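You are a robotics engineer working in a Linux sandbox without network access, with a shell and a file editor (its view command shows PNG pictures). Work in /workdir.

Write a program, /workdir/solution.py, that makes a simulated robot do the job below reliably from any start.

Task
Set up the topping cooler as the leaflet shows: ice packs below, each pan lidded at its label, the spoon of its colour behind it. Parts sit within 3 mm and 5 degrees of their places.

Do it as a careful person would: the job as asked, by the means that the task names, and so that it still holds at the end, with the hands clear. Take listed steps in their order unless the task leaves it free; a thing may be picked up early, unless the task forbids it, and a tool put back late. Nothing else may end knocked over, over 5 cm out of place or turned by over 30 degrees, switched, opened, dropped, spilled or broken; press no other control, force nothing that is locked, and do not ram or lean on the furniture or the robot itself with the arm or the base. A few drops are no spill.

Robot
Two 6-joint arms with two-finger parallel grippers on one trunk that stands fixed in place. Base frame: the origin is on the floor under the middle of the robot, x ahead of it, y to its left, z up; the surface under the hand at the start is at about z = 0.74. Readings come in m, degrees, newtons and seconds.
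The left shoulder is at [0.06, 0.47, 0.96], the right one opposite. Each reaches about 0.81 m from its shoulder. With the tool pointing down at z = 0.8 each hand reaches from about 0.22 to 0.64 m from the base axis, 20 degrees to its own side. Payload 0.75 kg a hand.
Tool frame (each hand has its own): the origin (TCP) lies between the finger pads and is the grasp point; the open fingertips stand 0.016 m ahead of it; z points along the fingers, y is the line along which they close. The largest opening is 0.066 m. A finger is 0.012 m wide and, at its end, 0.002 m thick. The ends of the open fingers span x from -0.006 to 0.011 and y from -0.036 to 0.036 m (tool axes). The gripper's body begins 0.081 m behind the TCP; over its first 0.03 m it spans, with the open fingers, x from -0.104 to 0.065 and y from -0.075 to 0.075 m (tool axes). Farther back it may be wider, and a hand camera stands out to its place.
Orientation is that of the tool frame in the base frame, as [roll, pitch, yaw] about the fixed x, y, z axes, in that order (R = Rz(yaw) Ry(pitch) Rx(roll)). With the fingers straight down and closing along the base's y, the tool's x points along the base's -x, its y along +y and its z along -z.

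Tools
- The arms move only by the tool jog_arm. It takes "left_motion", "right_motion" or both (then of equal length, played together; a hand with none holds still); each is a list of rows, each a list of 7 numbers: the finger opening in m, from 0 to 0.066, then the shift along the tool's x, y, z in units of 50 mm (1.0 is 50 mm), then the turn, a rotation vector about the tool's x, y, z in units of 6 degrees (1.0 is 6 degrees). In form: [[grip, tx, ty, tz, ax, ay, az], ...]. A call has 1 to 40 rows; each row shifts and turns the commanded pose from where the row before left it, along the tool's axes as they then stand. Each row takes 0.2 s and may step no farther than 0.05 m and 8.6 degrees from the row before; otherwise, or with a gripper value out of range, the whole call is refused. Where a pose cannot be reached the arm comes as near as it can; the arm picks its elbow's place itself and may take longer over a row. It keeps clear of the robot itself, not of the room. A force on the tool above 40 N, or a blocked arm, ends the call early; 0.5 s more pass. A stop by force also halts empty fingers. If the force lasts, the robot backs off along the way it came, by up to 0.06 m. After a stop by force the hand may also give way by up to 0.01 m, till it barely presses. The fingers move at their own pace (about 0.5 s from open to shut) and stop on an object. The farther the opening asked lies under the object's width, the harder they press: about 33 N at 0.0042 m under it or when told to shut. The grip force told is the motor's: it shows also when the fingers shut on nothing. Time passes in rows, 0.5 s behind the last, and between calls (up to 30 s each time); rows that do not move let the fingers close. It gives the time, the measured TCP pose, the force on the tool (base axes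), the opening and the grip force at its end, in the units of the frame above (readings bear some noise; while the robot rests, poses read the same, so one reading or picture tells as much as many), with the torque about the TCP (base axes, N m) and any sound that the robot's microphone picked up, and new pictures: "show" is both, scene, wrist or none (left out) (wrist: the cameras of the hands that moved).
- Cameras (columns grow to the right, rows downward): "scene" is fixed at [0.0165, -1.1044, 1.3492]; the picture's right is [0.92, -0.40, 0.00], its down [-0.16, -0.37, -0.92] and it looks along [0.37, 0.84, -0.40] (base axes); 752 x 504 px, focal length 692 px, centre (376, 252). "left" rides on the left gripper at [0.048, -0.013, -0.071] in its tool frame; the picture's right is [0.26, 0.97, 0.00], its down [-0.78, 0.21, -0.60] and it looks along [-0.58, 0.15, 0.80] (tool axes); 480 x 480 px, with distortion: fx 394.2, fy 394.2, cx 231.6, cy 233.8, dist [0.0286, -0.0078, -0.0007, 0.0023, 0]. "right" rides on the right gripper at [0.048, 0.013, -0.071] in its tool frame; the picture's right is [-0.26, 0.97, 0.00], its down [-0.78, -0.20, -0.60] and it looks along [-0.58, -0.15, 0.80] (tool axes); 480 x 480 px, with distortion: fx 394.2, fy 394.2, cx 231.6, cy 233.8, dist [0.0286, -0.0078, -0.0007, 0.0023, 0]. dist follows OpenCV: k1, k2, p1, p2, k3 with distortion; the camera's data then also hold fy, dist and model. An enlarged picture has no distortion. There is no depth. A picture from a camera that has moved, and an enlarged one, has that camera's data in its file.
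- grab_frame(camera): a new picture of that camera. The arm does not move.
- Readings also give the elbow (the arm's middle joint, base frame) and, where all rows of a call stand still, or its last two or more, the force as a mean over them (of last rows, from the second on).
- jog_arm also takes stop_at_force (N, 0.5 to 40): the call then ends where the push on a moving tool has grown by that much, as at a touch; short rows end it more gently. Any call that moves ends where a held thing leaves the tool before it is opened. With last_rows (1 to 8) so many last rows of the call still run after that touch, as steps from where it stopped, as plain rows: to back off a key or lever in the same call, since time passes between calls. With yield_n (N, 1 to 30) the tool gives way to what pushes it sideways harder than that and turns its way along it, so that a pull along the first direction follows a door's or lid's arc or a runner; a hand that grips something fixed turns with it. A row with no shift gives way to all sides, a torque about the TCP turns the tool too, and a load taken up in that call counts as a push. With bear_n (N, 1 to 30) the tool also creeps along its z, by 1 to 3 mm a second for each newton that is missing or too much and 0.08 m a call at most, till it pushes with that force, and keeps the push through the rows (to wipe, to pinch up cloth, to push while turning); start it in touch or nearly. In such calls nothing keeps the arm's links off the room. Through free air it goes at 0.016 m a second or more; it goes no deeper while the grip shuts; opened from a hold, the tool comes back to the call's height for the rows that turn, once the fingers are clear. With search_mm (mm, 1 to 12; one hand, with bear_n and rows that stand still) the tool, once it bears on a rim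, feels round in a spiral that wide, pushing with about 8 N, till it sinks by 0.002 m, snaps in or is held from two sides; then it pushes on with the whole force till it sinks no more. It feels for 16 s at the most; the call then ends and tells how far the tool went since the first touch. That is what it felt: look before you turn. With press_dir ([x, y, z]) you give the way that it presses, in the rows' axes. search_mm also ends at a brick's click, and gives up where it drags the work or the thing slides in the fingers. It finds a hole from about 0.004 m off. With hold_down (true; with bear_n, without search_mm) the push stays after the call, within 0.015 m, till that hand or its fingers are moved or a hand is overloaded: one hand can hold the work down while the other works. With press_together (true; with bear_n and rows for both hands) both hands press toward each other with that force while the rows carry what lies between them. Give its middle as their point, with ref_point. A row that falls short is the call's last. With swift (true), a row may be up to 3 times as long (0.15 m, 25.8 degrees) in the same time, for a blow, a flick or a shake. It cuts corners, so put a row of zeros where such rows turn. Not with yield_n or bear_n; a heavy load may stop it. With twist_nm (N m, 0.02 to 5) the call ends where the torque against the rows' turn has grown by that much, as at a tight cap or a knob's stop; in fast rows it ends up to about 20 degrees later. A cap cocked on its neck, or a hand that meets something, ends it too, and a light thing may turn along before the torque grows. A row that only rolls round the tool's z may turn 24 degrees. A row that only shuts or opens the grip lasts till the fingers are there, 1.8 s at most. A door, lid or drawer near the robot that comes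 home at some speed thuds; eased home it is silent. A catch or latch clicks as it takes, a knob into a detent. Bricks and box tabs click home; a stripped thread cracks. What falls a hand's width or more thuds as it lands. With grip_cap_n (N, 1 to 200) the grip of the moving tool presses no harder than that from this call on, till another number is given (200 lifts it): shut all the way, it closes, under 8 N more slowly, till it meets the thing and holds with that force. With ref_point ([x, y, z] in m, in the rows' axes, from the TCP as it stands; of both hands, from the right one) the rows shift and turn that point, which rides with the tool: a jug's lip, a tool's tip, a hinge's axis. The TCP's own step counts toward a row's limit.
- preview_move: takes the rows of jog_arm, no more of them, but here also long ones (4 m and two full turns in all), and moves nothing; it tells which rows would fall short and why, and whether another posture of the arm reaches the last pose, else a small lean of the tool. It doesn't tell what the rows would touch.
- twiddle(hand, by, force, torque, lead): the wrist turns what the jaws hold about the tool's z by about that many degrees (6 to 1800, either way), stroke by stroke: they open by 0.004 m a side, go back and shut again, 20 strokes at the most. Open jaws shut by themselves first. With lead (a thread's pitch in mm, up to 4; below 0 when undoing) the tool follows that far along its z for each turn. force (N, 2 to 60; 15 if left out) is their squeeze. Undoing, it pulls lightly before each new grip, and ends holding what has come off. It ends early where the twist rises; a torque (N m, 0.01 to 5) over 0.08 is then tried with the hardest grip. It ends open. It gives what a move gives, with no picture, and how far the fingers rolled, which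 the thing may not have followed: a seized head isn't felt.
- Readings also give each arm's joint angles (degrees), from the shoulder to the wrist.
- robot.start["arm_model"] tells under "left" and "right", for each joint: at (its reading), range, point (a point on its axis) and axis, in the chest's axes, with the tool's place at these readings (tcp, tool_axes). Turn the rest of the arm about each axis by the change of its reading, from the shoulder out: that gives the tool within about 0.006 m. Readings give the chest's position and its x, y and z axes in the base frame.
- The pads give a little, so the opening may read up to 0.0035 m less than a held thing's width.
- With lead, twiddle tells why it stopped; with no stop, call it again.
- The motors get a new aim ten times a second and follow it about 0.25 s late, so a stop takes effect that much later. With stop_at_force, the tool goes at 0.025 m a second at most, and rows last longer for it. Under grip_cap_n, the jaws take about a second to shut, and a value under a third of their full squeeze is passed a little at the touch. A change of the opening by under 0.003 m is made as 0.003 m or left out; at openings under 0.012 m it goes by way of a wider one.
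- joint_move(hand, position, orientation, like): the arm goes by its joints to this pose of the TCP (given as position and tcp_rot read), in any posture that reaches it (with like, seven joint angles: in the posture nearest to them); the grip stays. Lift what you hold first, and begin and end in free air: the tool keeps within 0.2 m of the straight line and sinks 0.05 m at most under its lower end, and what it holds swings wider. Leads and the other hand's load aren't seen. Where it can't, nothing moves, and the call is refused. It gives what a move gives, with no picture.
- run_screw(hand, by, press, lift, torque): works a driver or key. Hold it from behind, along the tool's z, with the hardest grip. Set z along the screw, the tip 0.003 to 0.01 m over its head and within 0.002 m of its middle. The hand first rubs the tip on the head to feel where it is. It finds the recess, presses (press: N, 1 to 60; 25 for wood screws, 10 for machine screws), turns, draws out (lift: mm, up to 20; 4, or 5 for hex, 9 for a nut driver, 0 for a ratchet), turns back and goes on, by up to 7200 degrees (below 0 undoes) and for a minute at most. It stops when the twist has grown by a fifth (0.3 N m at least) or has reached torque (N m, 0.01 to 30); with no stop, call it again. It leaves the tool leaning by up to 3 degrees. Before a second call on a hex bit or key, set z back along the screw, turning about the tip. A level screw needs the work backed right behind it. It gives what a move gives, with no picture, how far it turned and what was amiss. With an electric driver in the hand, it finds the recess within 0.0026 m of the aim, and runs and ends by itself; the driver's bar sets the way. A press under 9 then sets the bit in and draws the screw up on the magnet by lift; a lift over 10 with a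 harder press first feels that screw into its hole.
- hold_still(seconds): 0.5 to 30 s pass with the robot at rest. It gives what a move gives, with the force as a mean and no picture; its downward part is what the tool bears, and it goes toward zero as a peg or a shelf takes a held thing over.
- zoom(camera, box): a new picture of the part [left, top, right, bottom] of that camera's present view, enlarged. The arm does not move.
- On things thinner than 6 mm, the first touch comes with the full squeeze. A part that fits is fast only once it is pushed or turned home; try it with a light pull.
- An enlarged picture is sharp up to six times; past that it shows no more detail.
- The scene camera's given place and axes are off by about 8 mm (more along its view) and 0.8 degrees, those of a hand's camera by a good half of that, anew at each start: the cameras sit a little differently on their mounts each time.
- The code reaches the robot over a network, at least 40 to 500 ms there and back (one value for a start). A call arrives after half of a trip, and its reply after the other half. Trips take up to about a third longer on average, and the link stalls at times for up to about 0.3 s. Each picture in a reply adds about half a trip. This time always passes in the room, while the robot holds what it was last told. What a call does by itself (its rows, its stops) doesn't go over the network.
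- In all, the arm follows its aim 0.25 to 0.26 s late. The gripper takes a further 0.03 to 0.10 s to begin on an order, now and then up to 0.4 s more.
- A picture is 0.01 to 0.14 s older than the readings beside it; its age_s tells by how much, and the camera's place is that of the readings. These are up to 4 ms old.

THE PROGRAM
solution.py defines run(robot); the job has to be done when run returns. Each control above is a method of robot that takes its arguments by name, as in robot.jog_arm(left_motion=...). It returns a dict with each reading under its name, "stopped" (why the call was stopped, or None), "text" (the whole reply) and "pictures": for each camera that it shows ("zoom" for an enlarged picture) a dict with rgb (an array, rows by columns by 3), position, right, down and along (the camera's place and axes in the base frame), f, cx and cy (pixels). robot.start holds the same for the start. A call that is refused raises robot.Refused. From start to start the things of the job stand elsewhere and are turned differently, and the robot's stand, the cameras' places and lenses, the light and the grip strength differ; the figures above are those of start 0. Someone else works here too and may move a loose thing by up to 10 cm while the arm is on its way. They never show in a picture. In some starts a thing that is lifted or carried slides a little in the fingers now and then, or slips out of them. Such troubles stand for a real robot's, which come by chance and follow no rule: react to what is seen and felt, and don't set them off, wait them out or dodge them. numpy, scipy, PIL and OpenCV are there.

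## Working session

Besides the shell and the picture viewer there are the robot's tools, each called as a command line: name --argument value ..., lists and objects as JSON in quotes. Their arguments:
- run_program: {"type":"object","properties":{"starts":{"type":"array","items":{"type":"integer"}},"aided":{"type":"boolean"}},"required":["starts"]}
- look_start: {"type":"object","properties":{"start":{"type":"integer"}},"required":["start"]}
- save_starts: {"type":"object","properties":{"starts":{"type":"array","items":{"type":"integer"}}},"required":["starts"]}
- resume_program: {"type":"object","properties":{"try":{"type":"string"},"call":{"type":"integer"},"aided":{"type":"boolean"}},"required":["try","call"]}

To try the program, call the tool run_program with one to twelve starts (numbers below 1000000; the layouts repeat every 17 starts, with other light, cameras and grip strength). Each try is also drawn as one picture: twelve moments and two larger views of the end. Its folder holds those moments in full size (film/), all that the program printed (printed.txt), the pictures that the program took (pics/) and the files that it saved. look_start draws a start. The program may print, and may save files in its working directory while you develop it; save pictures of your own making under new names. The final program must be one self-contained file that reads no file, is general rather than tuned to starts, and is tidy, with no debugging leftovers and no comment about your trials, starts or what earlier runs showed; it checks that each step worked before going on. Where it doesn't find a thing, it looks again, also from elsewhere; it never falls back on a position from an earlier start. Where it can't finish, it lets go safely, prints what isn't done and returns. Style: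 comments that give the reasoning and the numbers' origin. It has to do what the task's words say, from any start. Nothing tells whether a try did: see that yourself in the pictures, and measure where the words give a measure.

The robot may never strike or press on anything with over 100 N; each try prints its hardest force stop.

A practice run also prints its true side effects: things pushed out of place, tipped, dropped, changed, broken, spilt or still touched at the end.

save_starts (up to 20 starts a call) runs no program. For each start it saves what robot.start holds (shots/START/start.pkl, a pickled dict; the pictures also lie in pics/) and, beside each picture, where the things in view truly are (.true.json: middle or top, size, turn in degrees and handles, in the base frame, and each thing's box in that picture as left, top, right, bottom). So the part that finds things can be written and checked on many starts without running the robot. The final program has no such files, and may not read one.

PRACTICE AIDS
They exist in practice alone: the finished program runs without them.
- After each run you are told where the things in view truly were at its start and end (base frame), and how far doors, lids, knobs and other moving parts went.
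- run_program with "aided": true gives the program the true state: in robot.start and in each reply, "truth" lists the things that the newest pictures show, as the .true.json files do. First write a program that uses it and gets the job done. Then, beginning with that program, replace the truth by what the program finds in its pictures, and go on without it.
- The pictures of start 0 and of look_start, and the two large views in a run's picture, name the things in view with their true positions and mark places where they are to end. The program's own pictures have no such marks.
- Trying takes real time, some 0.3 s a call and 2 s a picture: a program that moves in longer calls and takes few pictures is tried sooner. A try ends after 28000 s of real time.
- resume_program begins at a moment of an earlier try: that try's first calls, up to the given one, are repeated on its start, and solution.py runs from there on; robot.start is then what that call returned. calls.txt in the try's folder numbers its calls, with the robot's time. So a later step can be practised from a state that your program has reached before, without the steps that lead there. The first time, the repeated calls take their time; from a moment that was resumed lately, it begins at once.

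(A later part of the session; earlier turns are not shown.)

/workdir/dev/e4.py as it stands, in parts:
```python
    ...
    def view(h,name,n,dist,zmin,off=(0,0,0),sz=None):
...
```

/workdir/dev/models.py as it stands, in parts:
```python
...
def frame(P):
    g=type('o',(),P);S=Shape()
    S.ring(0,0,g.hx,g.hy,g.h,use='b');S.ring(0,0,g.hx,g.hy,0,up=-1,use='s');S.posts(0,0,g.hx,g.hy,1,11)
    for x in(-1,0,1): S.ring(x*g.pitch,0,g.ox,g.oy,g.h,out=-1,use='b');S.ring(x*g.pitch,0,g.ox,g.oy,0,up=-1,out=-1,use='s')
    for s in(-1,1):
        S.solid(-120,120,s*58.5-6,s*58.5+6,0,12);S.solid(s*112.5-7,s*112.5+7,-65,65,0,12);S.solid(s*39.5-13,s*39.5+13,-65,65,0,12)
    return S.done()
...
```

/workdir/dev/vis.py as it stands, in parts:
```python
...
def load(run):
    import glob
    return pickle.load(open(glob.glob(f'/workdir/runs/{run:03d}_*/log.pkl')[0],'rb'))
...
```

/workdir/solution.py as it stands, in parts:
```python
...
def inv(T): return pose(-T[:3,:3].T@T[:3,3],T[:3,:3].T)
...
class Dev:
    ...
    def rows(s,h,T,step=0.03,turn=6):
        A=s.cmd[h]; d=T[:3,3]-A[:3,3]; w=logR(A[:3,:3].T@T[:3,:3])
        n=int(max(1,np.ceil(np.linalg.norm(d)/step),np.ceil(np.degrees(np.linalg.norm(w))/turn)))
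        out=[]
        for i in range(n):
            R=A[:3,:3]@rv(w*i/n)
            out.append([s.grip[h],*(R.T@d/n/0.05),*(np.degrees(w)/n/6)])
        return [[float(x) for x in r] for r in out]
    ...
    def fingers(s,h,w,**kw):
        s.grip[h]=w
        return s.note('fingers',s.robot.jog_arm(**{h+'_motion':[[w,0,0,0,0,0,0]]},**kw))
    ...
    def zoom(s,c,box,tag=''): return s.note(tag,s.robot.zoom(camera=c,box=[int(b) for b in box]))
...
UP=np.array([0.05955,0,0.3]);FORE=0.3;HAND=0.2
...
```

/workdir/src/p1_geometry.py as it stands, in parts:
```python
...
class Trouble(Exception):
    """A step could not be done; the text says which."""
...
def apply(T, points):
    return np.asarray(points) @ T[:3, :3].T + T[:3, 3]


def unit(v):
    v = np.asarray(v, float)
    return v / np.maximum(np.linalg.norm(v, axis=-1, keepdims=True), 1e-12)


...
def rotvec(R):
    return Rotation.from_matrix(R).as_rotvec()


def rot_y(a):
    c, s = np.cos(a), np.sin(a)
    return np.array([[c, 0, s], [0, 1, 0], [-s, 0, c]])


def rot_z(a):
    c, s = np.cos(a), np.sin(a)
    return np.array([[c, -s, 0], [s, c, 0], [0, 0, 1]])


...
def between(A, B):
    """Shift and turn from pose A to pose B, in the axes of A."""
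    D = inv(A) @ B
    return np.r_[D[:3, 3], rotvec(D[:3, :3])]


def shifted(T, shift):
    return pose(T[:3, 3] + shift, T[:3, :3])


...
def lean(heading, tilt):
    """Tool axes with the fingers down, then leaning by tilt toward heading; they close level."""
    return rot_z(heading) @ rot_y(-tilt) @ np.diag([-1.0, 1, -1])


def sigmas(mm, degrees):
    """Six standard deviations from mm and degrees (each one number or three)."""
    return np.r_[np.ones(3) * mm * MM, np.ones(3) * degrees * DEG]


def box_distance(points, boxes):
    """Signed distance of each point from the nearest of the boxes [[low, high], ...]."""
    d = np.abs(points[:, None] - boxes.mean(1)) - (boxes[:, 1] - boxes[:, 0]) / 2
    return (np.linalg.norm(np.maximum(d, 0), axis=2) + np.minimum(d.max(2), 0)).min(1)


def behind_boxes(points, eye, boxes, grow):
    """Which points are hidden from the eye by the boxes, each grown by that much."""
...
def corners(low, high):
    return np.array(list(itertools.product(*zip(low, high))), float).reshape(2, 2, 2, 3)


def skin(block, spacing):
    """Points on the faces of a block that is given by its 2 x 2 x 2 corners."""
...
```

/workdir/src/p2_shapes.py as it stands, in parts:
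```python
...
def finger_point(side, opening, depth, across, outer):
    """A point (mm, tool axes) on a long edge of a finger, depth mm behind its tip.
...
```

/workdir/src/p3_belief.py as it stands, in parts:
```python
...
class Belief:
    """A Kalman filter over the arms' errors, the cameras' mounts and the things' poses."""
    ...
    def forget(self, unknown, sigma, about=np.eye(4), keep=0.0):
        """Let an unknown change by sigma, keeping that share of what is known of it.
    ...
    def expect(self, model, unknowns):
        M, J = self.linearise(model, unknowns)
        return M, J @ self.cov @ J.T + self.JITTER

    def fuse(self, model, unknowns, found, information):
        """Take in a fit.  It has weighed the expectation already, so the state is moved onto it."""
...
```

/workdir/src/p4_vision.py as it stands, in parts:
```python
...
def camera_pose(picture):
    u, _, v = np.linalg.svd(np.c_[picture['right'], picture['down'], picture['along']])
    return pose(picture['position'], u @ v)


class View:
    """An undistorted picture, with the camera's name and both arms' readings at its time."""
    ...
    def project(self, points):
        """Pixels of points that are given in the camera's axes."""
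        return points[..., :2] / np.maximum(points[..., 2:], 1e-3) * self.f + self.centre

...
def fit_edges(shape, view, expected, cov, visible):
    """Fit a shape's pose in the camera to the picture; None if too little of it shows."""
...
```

```bash
cd /workdir/src; cat > p5_arm.py <<'E'
# ---------------------------------------------------------------------------- one arm

Reading = namedtuple('Reading', 'joints opening')


class Arm:
    """Kinematics, body and control of one arm.

    Joints: waist, shoulder, elbow, forearm roll, wrist pitch, wrist roll.  'Read' angles are what
    the motors tell; true angles add an offset that is fixed for a start and a small sway that
    changes as the arm moves.
    """

    UPPER, FORE, HAND = np.array([0.05955, 0, 0.3]), 0.3, 0.2       # link lengths of the arm model
    # The joints' ranges less a reserve for their lag.  The elbow is straight at 11 degrees; under
    # 30 the height of the hand can no longer be controlled to a few mm.
    LOW = np.array([-170, -98, 30, -170, -100, -170]) * DEG
    HIGH = np.array([170, 67, 170, 170, 122, 170]) * DEG
    OFFSET = np.array([0.7, 0.8, 0.8, 3.5, 3.5, 4.0]) * DEG
    SWAY = np.array([0.04, 0.05, 0.06, 0.15, 0.15, 0.15]) * DEG

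    def __init__(self, robot, belief, name):
        self.robot, self.belief, self.name = robot, belief, name
        self.side = 1 if name == 'left' else -1
        self.shoulder = np.array([0.06, 0.47 * self.side, 0.96])
        self.offset = belief.new(np.zeros(6), self.OFFSET)
        self.sway = belief.new(np.zeros(6), self.SWAY)
        self.joints, self.skins = None, {}
        self.note(robot.start)
        # The camera's given place on the hand, and its true one, which is off most along the view.
        self.given_mount = inv(self.read_pose(robot.start)) @ camera_pose(robot.start['pictures'][name])
        self.mount = belief.new(self.given_mount, sigmas(np.array([3, 3, 6]), 0.45))
        self.command, self.synced = self.fk(self.joints), False
        self.grip = OPEN
        self.sense, self.anchor, self.bias = np.zeros(6), self.true_joints(), np.zeros(6)
        self.load = None

    # ---- geometry

    def frames(self, q):
        """Poses of the upper arm, the forearm and the tool."""
        upper = pose(self.shoulder, rot_z(q[0]) @ rot_y(q[1]))
        fore = upper @ pose(self.UPPER, rot_y(q[2]))
        R = fore[:3, :3] @ rot_z(q[3]) @ rot_y(q[4]) @ rot_z(q[5])
        return upper, fore, pose(fore[:3, 3] + fore[:3, 2] * self.FORE + R[:, 2] * self.HAND, R)

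    def fk(self, q):
        return self.frames(q)[2]

    def wrist(self, T):
        """The wrist's place, from the shoulder."""
        return T[:3, 3] - self.HAND * T[:3, 2] - self.shoulder

    def ik(self, T, bend):
        """Joint angles with the wrist bent down (1) or up (-1); None beyond the reach."""
        w, upper = self.wrist(T), np.linalg.norm(self.UPPER)
        d = np.linalg.norm(w)
        if not 0.05 < d < upper + self.FORE - 1e-4:
            return None
        waist, rise = np.arctan2(w[1], w[0]), np.arcsin(w[2] / d)
        at_shoulder = np.arccos((upper ** 2 + d * d - self.FORE ** 2) / (2 * upper * d))
        at_wrist = np.arccos((self.FORE ** 2 + d * d - upper ** 2) / (2 * self.FORE * d))
        shoulder = np.arctan2(self.UPPER[2], self.UPPER[0]) - rise - at_shoulder
        forearm = np.pi / 2 - rise + at_wrist
        M = (rot_z(waist) @ rot_y(forearm)).T @ T[:3, :3] * 1.0
        return np.array([waist, shoulder, forearm - shoulder, np.arctan2(bend * M[1, 2], bend * M[0, 2]),
                         bend * np.arccos(np.clip(M[2, 2], -1, 1)), np.arctan2(bend * M[2, 1], -bend * M[2, 0])])

    def allowed(self, q):
        read = q - self.offset.value
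        return bool((read > self.LOW).all() and (read < self.HIGH).all())

    def reach(self, T, bend):
        """Joint angles for working at T, or None.  A nearly straight wrist makes the rolls whirl."""
        q = self.ik(T, bend)
        return q if q is not None and self.allowed(q) and abs(q[4] - self.offset.value[4]) > 14 * DEG else None

    def finger_blocks(self, opening):
        blocks = [[[[finger_point(side, opening, depth, across, outer) for depth in span] for across in (-1, 1)]
                   for outer in (False, True)] for side in (-1, 1) for span in ((0, 14), (14, 46), (46, 70))]
        return list(np.array(blocks) * MM)

    def hand_blocks(self, opening):
        """Fingers, their carriages, the rail and its plate, the camera, the motor, the bracket
        opposite the camera, and the wrist."""
        half, y = opening / MM / 2, -13 * self.side
        boxes = [((-24, half + 4, -76), (28, half + 23, -46)), ((-24, -half - 23, -76), (28, -half - 4, -46)),
                 ((-16, -76, -101), (24, 76, -76)), ((-30, -76, -102), (36, 76, -96)),
                 ((24, y - 13, -97), (67, y + 13, -69)), ((-30, -36, -150), (36, 36, -102)),
                 ((-108, -23, -145), (-30, 23, -99)), ((-30, -36, -225), (30, 36, -150))]
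        return self.finger_blocks(opening) + [corners(*box) * MM for box in boxes]

    UPPER_BLOCK = corners((-40, -45, -30), (75, 45, 330)) * MM
    FORE_BLOCK = corners((-33, -38, -30), (33, 38, 310)) * MM
    FORE_SKIN = skin(FORE_BLOCK, 22 * MM)

    def blocks(self, q, opening):
        upper, fore, tool = self.frames(q)
        return ([apply(tool, b) for b in self.hand_blocks(opening)]
                + [apply(fore, self.FORE_BLOCK), apply(upper, self.UPPER_BLOCK)])

    def body(self, q, opening):
        """Points on hand and forearm, and the margin that each needs: none at the fingertips,
        whose place is known best, and up to 5 mm farther back."""
        key = round(opening / MM)
        if key not in self.skins:
            spacing = [8] * 6 + [14] * 6 + [20] * 2
            points = np.concatenate([skin(b, s * MM) for b, s in zip(self.hand_blocks(key * MM), spacing)])
            margin = np.r_[np.clip((4 * MM - points[:, 2]) * 0.05, 0, 5 * MM), np.full(len(self.FORE_SKIN), 5 * MM)]
            self.skins[key] = points, margin
        points, margin = self.skins[key]
        _, fore, tool = self.frames(q)
        return np.r_[apply(tool, points), apply(fore, self.FORE_SKIN)], margin

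    # ---- readings

    def read_pose(self, reply):
        R = Rotation.from_euler('xyz', reply[self.name + '_tcp_rot'], degrees=True).as_matrix()
        return pose(reply[self.name + '_position'], R)

    def note(self, reply):
        mirror = np.array([-self.side, 1, 1, -self.side, 1, -self.side])
        rough = np.array(reply[self.name + '_joint angles'])[[0, 1, 3, 4, 5, 6]] * mirror * DEG
        self.note_pose(self.read_pose(reply), rough)
        self.opening = reply[self.name + '_gripper_width']

    def note_pose(self, T, rough):
        """The joint readings come in steps of 0.1 degree, a mm at the tool; the pose is finer."""
        fine = self.ik(T, np.sign(rough[4]))
        joints = fine if fine is not None and np.abs(fine - rough).max() < 2.5 * DEG else rough
        if self.joints is not None:
            self.unsettle(np.exp(-np.linalg.norm(joints - self.joints) / (40 * DEG)))
        self.joints = joints

    def unsettle(self, keep):
        self.sway.value = self.sway.value * keep
        self.belief.forget(self.sway, self.SWAY * np.sqrt(1 - keep ** 2), keep=keep)

    def true_joints(self, read=None):
        return (self.joints if read is None else read) + self.offset.value + self.sway.value

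    def tool(self, read=None):
        return self.fk(self.true_joints(read))

    def bend(self):
        return 1 if self.true_joints()[4] >= 0 else -1

    # ---- control

    def lag(self, q):
        """How far each joint's command must lead the joint.

        A joint sticks within a band that widens and sinks with the weight it carries, so the
        lead depends on the way it last had to turn.  What this misses is learnt as the bias.
        """
        turned = np.abs(q - self.anchor) > 0.05 * DEG
        self.sense = np.where(turned, np.sign(q - self.anchor), self.sense)
        self.anchor = np.where(turned, q, self.anchor)
        _, fore, tool = self.frames(q)
        out = rot_z(q[0])[:, 0]
        elbow, wrist = (fore[:3, 3] - self.shoulder) @ out, self.wrist(tool) @ out
        hand = 0.063 * tool[:3, 2] @ out
        weight = np.array([0, 0.75 * elbow + 1.05 * wrist + hand, 1.05 * (wrist - elbow) + hand, 0, 0, 0])   # kg m
        band = np.array([0.27, 0, 0, 0.17, 0.12, 0.4]) + np.array([0, 1.17, 1.3, 0, 0, 0]) * np.abs(weight)
        return (self.sense * band - 1.88 * weight) * DEG + self.bias

    def rows_to(self, aim):
        """Rows from the present command to a new one, within a row's limits of 0.05 m and 8.6 degrees."""
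        step = between(self.command, aim)
        n = int(max(np.linalg.norm(step[:3]) / 0.045, np.linalg.norm(step[3:]) / (8 * DEG))) + 1
        self.command = aim
        return [[self.grip, *(rot(step[3:] * k / n).T @ step[:3] / n / 0.05), *(step[3:] / n / (6 * DEG))]
                for k in range(n)]

    def rows_along(self, path):
        error = self.offset.value + self.sway.value
        return [row for q in path for row in self.rows_to(self.fk(q - error + self.lag(q)))]

    def learn(self, goal):
        """Correct the bias by what is missing at the goal; the wrist joints mostly scatter."""
        missing = np.clip(goal - self.true_joints(), -1.5 * DEG, 1.5 * DEG)
        self.bias = np.clip(self.bias + missing * (0.7, 0.7, 0.7, 0.4, 0.4, 0.5), -3 * DEG, 3 * DEG)


E
cat > p6_world.py <<'E'
# ---------------------------------------------------------------------------- the robot in its room

class Thing:
    """A thing on the counter.  Its estimated pose is in the base frame, or in its holder's tool frame."""

    def __init__(self, kind, colour, estimate):
        self.kind, self.colour, self.estimate = kind, colour, estimate
        self.shape, self.holder = SHAPES[kind], None
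        self.name = f'{colour} {kind}' if colour else kind

    def pose(self, readings=None):
        if self.holder is None:
            return self.estimate.value
        return self.holder.tool(readings and readings[self.holder.name].joints) @ self.estimate.value

    def unknowns(self):
        return [self.estimate] + ([self.holder.offset, self.holder.sway] if self.holder else [])


class World:
    """Both arms, the three cameras and the things: looking, clearance and moving."""

    # The arms' pedestals.
    FIXED = np.array([[[-0.08, y - 0.1, 0.7], [0.17, y + 0.1, 0.9]] for y in (-0.47, 0.47)])

    def __init__(self, robot):
        self.robot, self.belief = robot, Belief()
        self.arms = {name: Arm(robot, self.belief, name) for name in ('left', 'right')}
        self.scene_picture = robot.start['pictures']['scene']
        self.scene = self.belief.new(camera_pose(self.scene_picture), sigmas(np.array([8, 8, 14]), 0.8))
        self.things = []
        self.ceiling = 0.91     # till the things are found, all under this height counts as taken

    def other(self, arm):
        return self.arms['right' if arm.name == 'left' else 'left']

    def add(self, kind, colour, T, sigma):
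        self.things.append(Thing(kind, colour, self.belief.new(T, sigma)))
        return self.things[-1]

    # ---- looking

    def readings(self):
        return {name: Reading(arm.joints, arm.opening) for name, arm in self.arms.items()}

    def camera(self, name, readings=None):
        if name == 'scene':
            return self.scene.value
        arm = self.arms[name]
        return arm.tool(readings and readings[name].joints) @ arm.mount.value

    def picture(self, camera, centre=None, width=None):
        """A new picture; with centre and width, of that part of the room, enlarged."""
        lens = self.robot.start['pictures'][camera]
        full, reply = np.array(lens['rgb'].shape[1::-1]), None
        if centre is not None:
            p = apply(inv(self.camera(camera)), centre)
            half = full / 2 * max(lens['f'] * width / max(p[2], 0.02) / full[1], 1 / 6)
            if half[1] < 0.42 * full[1]:
                middle = np.clip(p[:2] / p[2] * lens['f'] + (lens['cx'], lens['cy']), half, full - half)
                reply = self.robot.zoom(camera=camera, box=[int(v) for v in (*(middle - half), *(middle + half))])
        picture = reply['pictures']['zoom'] if reply else self.robot.grab_frame(camera=camera)['pictures'][camera]
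        if camera in self.arms:     # an arm creeps after a move; the picture tells where it is now
            arm = self.arms[camera]
            arm.note_pose(camera_pose(picture) @ inv(arm.given_mount), arm.joints)
        return View(picture, camera, self.readings())

    def robot_depth(self, view):
        """For each pixel, how far away the robot's own body blocks the view."""
        back = inv(self.camera(view.camera, view.readings))
        depth = np.full(view.size[::-1], 9.0, np.float32)
        for name, arm in self.arms.items():
            joints, opening = view.readings[name]
            if name == view.camera:
                blocks = [apply(arm.tool(joints), b) for b in arm.finger_blocks(opening)]
            else:
                blocks = arm.blocks(arm.true_joints(joints), opening)
                blocks.append(corners(*self.FIXED[int(arm.side > 0)]))
            for block in blocks:
                points = apply(back, block).reshape(8, 3)
                if points[:, 2].min() < 0.01 < points[:, 2].max():
                    points = apply(back, skin(block, 10 * MM))
                points = points[points[:, 2] > 0.01]
                if len(points) > 2:
                    hull = cv2.convexHull(np.clip(view.project(points), -9000, 9000).astype(np.int32))
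                    layer = np.full_like(depth, 9.0)
                    cv2.fillConvexPoly(layer, hull, float(points[:, 2].min()))
                    np.minimum(depth, layer, out=depth)
        return cv2.erode(depth, np.ones((13, 13), np.uint8))

    def visibility(self, view, thing=None):
        """A test for points (in the camera's axes): are they clear of the robot and the other things?"""
        depth, camera = self.robot_depth(view), self.camera(view.camera, view.readings)
        others = [(t.shape.boxes, inv(t.pose(view.readings)) @ camera) for t in self.things
                  if t is not thing and t.kind != 'leaflet']

        def visible(points):
            pixel = np.clip(view.project(points), 0, view.size - 1).astype(int)
            free = depth[pixel[:, 1], pixel[:, 0]] > points[:, 2]
            # Things rest on each other, so a sight line starts 3 mm in front of its point.
            start = points - unit(points) * 3 * MM
            for boxes, T in others:
                free &= ~behind_boxes(apply(T, start), T[:3, 3], boxes, 0.3 * MM)
            return free
        return visible

    def relation(self, view, thing):
        """The thing's pose in the camera as a function, and the unknowns it depends on."""
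        arm = self.arms.get(view.camera)
        unknowns = thing.unknowns() + ([arm.offset, arm.sway, arm.mount] if arm else [self.scene])
        return (lambda: inv(self.camera(view.camera, view.readings)) @ thing.pose(view.readings),
                list(dict.fromkeys(unknowns)))

    def fit(self, view, thing):
        expected, cov = self.belief.expect(*self.relation(view, thing))
        return fit_edges(thing.shape, view, expected, cov, self.visibility(view, thing))

    def measure(self, view, thing):
        """Look for the thing where it is expected, and learn from it.

        True if it is there, False if it is not, None if the view cannot tell.
        """
        fit = self.fit(view, thing)
        if fit is None or fit.count < 20:
            return None
        if fit.support < SUPPORT[thing.kind]:
            return False
        self.belief.fuse(*self.relation(view, thing), fit.pose, fit.information)
        return True

    # ---- clearance

    def obstacles(self, ignore=(), extra=()):
        """(shape, inverse pose) of the things that stand about; extra adds (shape, pose) pairs."""
        standing = [(t.shape, t.pose()) for t in self.things if t.holder is None and t not in ignore]
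        return [(shape, inv(T)) for shape, T in [*standing, *extra]]

    def distances(self, points, obstacles, limit=0.04):
        """Each point's distance from the counter and the obstacles, up to the limit."""
        gap = np.minimum(points[:, 2] - max(TABLE, self.ceiling), limit)
        for shape, back in obstacles:
            local = points @ back[:3, :3].T + back[:3, 3]
            near = (np.abs(local - shape.middle) < shape.bounds[1] - shape.middle + limit).all(1)
            if near.any():
                gap[near] = np.minimum(gap[near], box_distance(local[near], shape.boxes))
        near = points[:, 0] < 0.17 + limit
        gap[near] = np.minimum(gap[near], box_distance(points[near], self.FIXED))
        return gap

    def clearance(self, arm, q, opening, obstacles):
        """Free room round the fingertips, and round the rest of the arm."""
        points, margin = arm.body(q, opening)
        gap = self.distances(points, obstacles) - margin
        tips = margin < 0.2 * MM
        return gap[tips].min(), gap[~tips].min()

    def keep_off(self, arm, postures=None):
        """A search tree of an arm's body, now or in those postures, for the other arm to keep off."""
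        postures = [arm.true_joints()] if postures is None else postures
        points = [arm.body(q, OPEN)[0][::3] for q in postures]
        if arm.load:
            points += [apply(arm.fk(q) @ arm.load.estimate.value, arm.load.shape.skin) for q in postures]
        return cKDTree(np.concatenate(points))

    def room(self, arm, q, obstacles, neighbour):
        """Free room round an arm and its load.  Between the arms 20 mm count as none."""
        points, margin = arm.body(q, arm.opening)
        if arm.load:
            carried = apply(arm.fk(q) @ arm.load.estimate.value, arm.load.shape.skin)
            points, margin = np.r_[points, carried], np.r_[margin, np.zeros(len(carried))]
        apart = neighbour.query(points[::3], distance_upper_bound=0.07)[0].min() - 0.02
        return min((self.distances(points, obstacles) - margin).min(), apart)

    # ---- moving

    def jog(self, arm, rows, **options):
        """Play rows.  A stop drops the command, which then has to be set anew in free air."""
        for first in range(0, len(rows), 40):
            motion = [[float(v) for v in row] for row in rows[first:first + 40]]
            reply = self.robot.jog_arm(**{arm.name + '_motion': motion}, **options)
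            for each in self.arms.values():
                each.note(reply)
            if reply['stopped']:
                arm.command, arm.synced = arm.fk(arm.joints), False
                arm.anchor = arm.true_joints()
                raise Trouble(f"the {arm.name} arm was stopped: {reply['stopped']}")
        return reply

    def follow(self, arm, path, learn=True, rest=1):
        """Go through joint postures, one a row, and rest for some rows at the last."""
        self.jog(arm, arm.rows_along(list(path) + [path[-1]] * rest))
        if learn:
            arm.learn(path[-1])

    def set_fingers(self, arm, opening, **options):
        arm.grip = float(np.clip(opening, 0, OPEN))
        self.jog(arm, arm.rows_to(arm.command) * 2, **options)

    def synchronise(self, arm):
        """Rows are relative to a command that is never told; a joint move sets it to a known one."""
        aim = arm.fk(arm.joints + arm.lag(arm.true_joints()) - arm.bias)
        turn = Rotation.from_matrix(aim[:3, :3]).as_euler('xyz', degrees=True)
        try:
            reply = self.robot.joint_move(hand=arm.name, position=aim[:3, 3].tolist(), orientation=turn.tolist())
        except self.robot.Refused:
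            return
        arm.note(reply)
        arm.command, arm.synced, arm.bias = aim, True, np.zeros(6)

    @staticmethod
    def glide(arm, q0, q1, step=0.02):
        """Postures from q0 to q1, all joints turning evenly."""
        far = np.linalg.norm(arm.fk(q0)[:3, 3] - arm.fk(q1)[:3, 3])
        n = int(max(far / step, np.linalg.norm(q1 - q0) / (6 * DEG))) + 1
        path = list(np.linspace(q0, q1, n + 1)[1:])
        return path

    @staticmethod
    def line(arm, q0, q1, step=0.02):
        """Postures from q0 to q1 with the wrist on a straight line and the hand turning evenly,
        so that a level load stays level; None if the joints cannot do that."""
        A, B = arm.fk(q0), arm.fk(q1)
        turn = rotvec(B[:3, :3] @ A[:3, :3].T)
        w0, w1 = arm.wrist(A), arm.wrist(B)
        for way in (turn, turn - 2 * np.pi * unit(turn)):
            far = max(np.linalg.norm(w1 - w0), np.linalg.norm(B[:3, 3] - A[:3, 3]))
            n = int(max(far / step, np.linalg.norm(way) / (5 * DEG), np.abs(q1 - q0).max() / (5 * DEG))) + 1
            path = [q0]
            for t in np.arange(1, n + 1) / n:
                R = rot(way * t) @ A[:3, :3]
                q = arm.ik(pose(arm.shoulder + w0 + (w1 - w0) * t + arm.HAND * R[:, 2], R), np.sign(q0[4]))
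                if q is None or np.abs(q - path[-1]).max() > 25 * DEG or np.abs(q[[3, 5]]).max() > 176 * DEG:
                    break
                path.append(q)
            else:
                if np.abs(path[-1] - q1).max() < DEG:
                    return path[1:]
        return None

    def route(self, arm, goal, start=None, obstacles=None):
        """A clear path to a posture: the lowest of straight, up and over, or round by the front."""
        start = arm.true_joints() if start is None else start
        obstacles = self.obstacles() if obstacles is None else obstacles
        neighbour = self.keep_off(self.other(arm))
        ends = [(arm.fk(q), self.room(arm, q, obstacles, neighbour)) for q in (start, goal)]

        def clear(q):
            # The arm strays by up to 15 mm on the way; near the ends it is slow and may be closer.
            here = arm.fk(q)[:3, 3]
            needed = min(0.018, *[gap - 1.5 * MM + 0.12 * np.linalg.norm(here - T[:3, 3]) for T, gap in ends])
            return self.room(arm, q, obstacles, neighbour) > needed

        def raised(q, height, back):
            T = arm.fk(q)
            w = arm.wrist(T) + UP * max(height - T[2, 3], 0)
            level = np.linalg.norm(w[:2])
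            fits = np.sqrt(max(max(0.585, np.linalg.norm(arm.wrist(T))) ** 2 - w[2] ** 2, 0.01))
            w[:2] *= max(min(level - back, fits), min(level, 0.25)) / level
            return arm.ik(shifted(T, w - arm.wrist(T)), np.sign(q[4]))

        low, high = sorted(T[2, 3] for T, _ in ends)
        heights = [high + h for h in (0, 0.025, 0.05, 0.08, 0.12, 0.17, 0.24)]
        options = sorted(itertools.product([low] + heights, (0, 0.07, 0.15, 0.25), (0, 0.07, 0.15, 0.25)),
                         key=lambda o: 3 * o[0] + o[1] + o[2])
        join = self.line if arm.load else self.glide
        for height, back0, back1 in options:
            stops = [start, raised(start, height, 0), raised(start, height, back0),
                     raised(goal, height, back1), raised(goal, height, 0), goal]
            if any(q is None for q in stops):
                continue
            legs = [join(arm, a, b) for a, b in zip(stops, stops[1:]) if np.abs(a - b).max() > 0.01 * DEG]
            if any(leg is None for leg in legs):
                continue
            path = [q for leg in legs for q in leg + leg[-1:]] or [goal]    # a pause keeps a corner sharp
            if all(clear(q) for k in (0, 2, 1, 3) for q in path[k::4]):
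                return path
        return None

    def travel(self, arm, goal):
        path = self.route(arm, goal)
        if path is None:
            raise Trouble(f'no clear way for the {arm.name} arm')
        self.follow(arm, path)
        if np.abs(arm.true_joints() - goal).max() > 8 * DEG:
            raise Trouble(f'the {arm.name} arm came to another posture than planned')

    def home(self, arm):
        """Park an arm high at its own side, where it neither hides nor hinders anything."""
        self.travel(arm, arm.ik(pose((0.31, 0.42 * arm.side, 1.05), lean(0, 0)), 1))
        if not arm.synced:
            self.synchronise(arm)

    @staticmethod
    def aim(arm, target, heading, tilt, distance):
        """The tool pose from which the hand camera sees the target between the fingers."""
        R, mount = lean(heading, tilt), arm.mount.value
        sight = R @ mount[:3, :3] @ unit((0, -0.1, 1))
        return pose(np.asarray(target) - sight * distance - R @ mount[:3, 3], R)


E
cat > /workdir/dev/hooks.py <<'E'


# ======== development hooks (not part of the final program)
import pickle, time, sys
np.set_printoptions(precision=3, suppress=True, linewidth=170)
LOG = open('log.txt', 'w')
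def say(*a):
    print(*a, file=LOG, flush=True)
class Recorder:
    def __init__(s, robot):
        s.r = robot; s.start = robot.start; s.Refused = robot.Refused; s.n = 0; s.calls = []; s.truth = robot.start.get('truth'); s.last = robot.start
    def __getattr__(s, name):
        f = getattr(s.r, name)
        def call(**kw):
            s.n += 1
            try: reply = f(**kw)
            except s.Refused as e:
                say('REFUSED', name, e); s.calls.append((name, kw, None)); raise
            keep = {k: v for k, v in reply.items() if k != 'text' or reply.get('stopped')}
            keep['pictures'] = {c: {**p, 'rgb': cv2.imencode('.png', p['rgb'])[1]} for c, p in (reply.get('pictures') or {}).items()}
            s.calls.append((name, kw, keep))
            if reply.get('truth'): s.truth = reply['truth']
            if 'left_position' in reply: s.last = reply
            if reply.get('stopped'): say('STOPPED', s.n, reply['text'][:400])
            if 'sound' in reply and reply['sound']: say('SOUND', s.n, reply['sound'])
            return reply
        return call
    def save(s): pickle.dump((s.start, s.calls), open('calls.pkl', 'wb'))
E
cat > /workdir/dev/e7.py <<'E'
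SUPPORT={}
def run(robot):
    R=Recorder(robot); W=World(R); views=[]
    try:
        for arm in W.arms.values(): W.home(arm)
        for arm in W.arms.values():
            for x,y,heading,tilt,dist in SURVEY:
                q=arm.reach(W.aim(arm,(x,y*arm.side,TABLE),heading*arm.side*DEG,tilt*DEG,dist),1)
                W.travel(arm,q); say(arm.name,(q-arm.true_joints())/DEG,arm.bias/DEG)
                W.picture(arm.name)
            W.home(arm)
    finally: R.save()
SURVEY=((0.50,0.38,0,-15,0.47),(0.72,0.36,-15,-8,0.47),(0.50,0.06,-35,-12,0.47),(0.36,0.2,10,-28,0.42))
E
cd /workdir; cat src/p[1-6]*.py dev/hooks.py dev/e7.py > solution.py; python - <<'E'
import pickle,numpy as np,os,time
os.chdir('/tmp')
src=open('/workdir/solution.py').read();exec(src)
class Fake:
    start=pickle.load(open('/workdir/shots/3/start.pkl','rb'));Refused=ValueError
W=World(Fake)
for arm in W.arms.values():
    print(arm.joints/DEG, between(arm.fk(arm.joints),arm.read_pose(Fake.start)))
    t=time.time();p=W.route(arm,arm.ik(pose((0.31, 0.42 * arm.side, 1.05), lean(0, 0)), 1));print(len(p),time.time()-t,len(arm.body(arm.joints,OPEN)[0]))
    for x,y,heading,tilt,dist in SURVEY:
        T=W.aim(arm,(x,y*arm.side,TABLE),heading*arm.side*DEG,tilt*DEG,dist);q=arm.reach(T,1);print(T[:3,3],None if q is None else q/DEG, between(arm.fk(arm.ik(T,-1)),T))
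E
```

```text
[-60.994  20.859  61.439  -0.028  99.091 -60.891] [ 0.  0.  0.  0. -0.  0.]
19 0.009491443634033203 1604
[0.407 0.331 1.109] [-19.191  13.874  63.508  -5.465 116.715 -21.046] [ 0.  0.  0.  0.  0. -0.]Traceback (most recent call last):
  File "<stdin>", line 11, in <module>
  File "<string>", line 625, in fk
  File "<string>", line 619, in frames
TypeError: 'NoneType' object is not subscriptable
```

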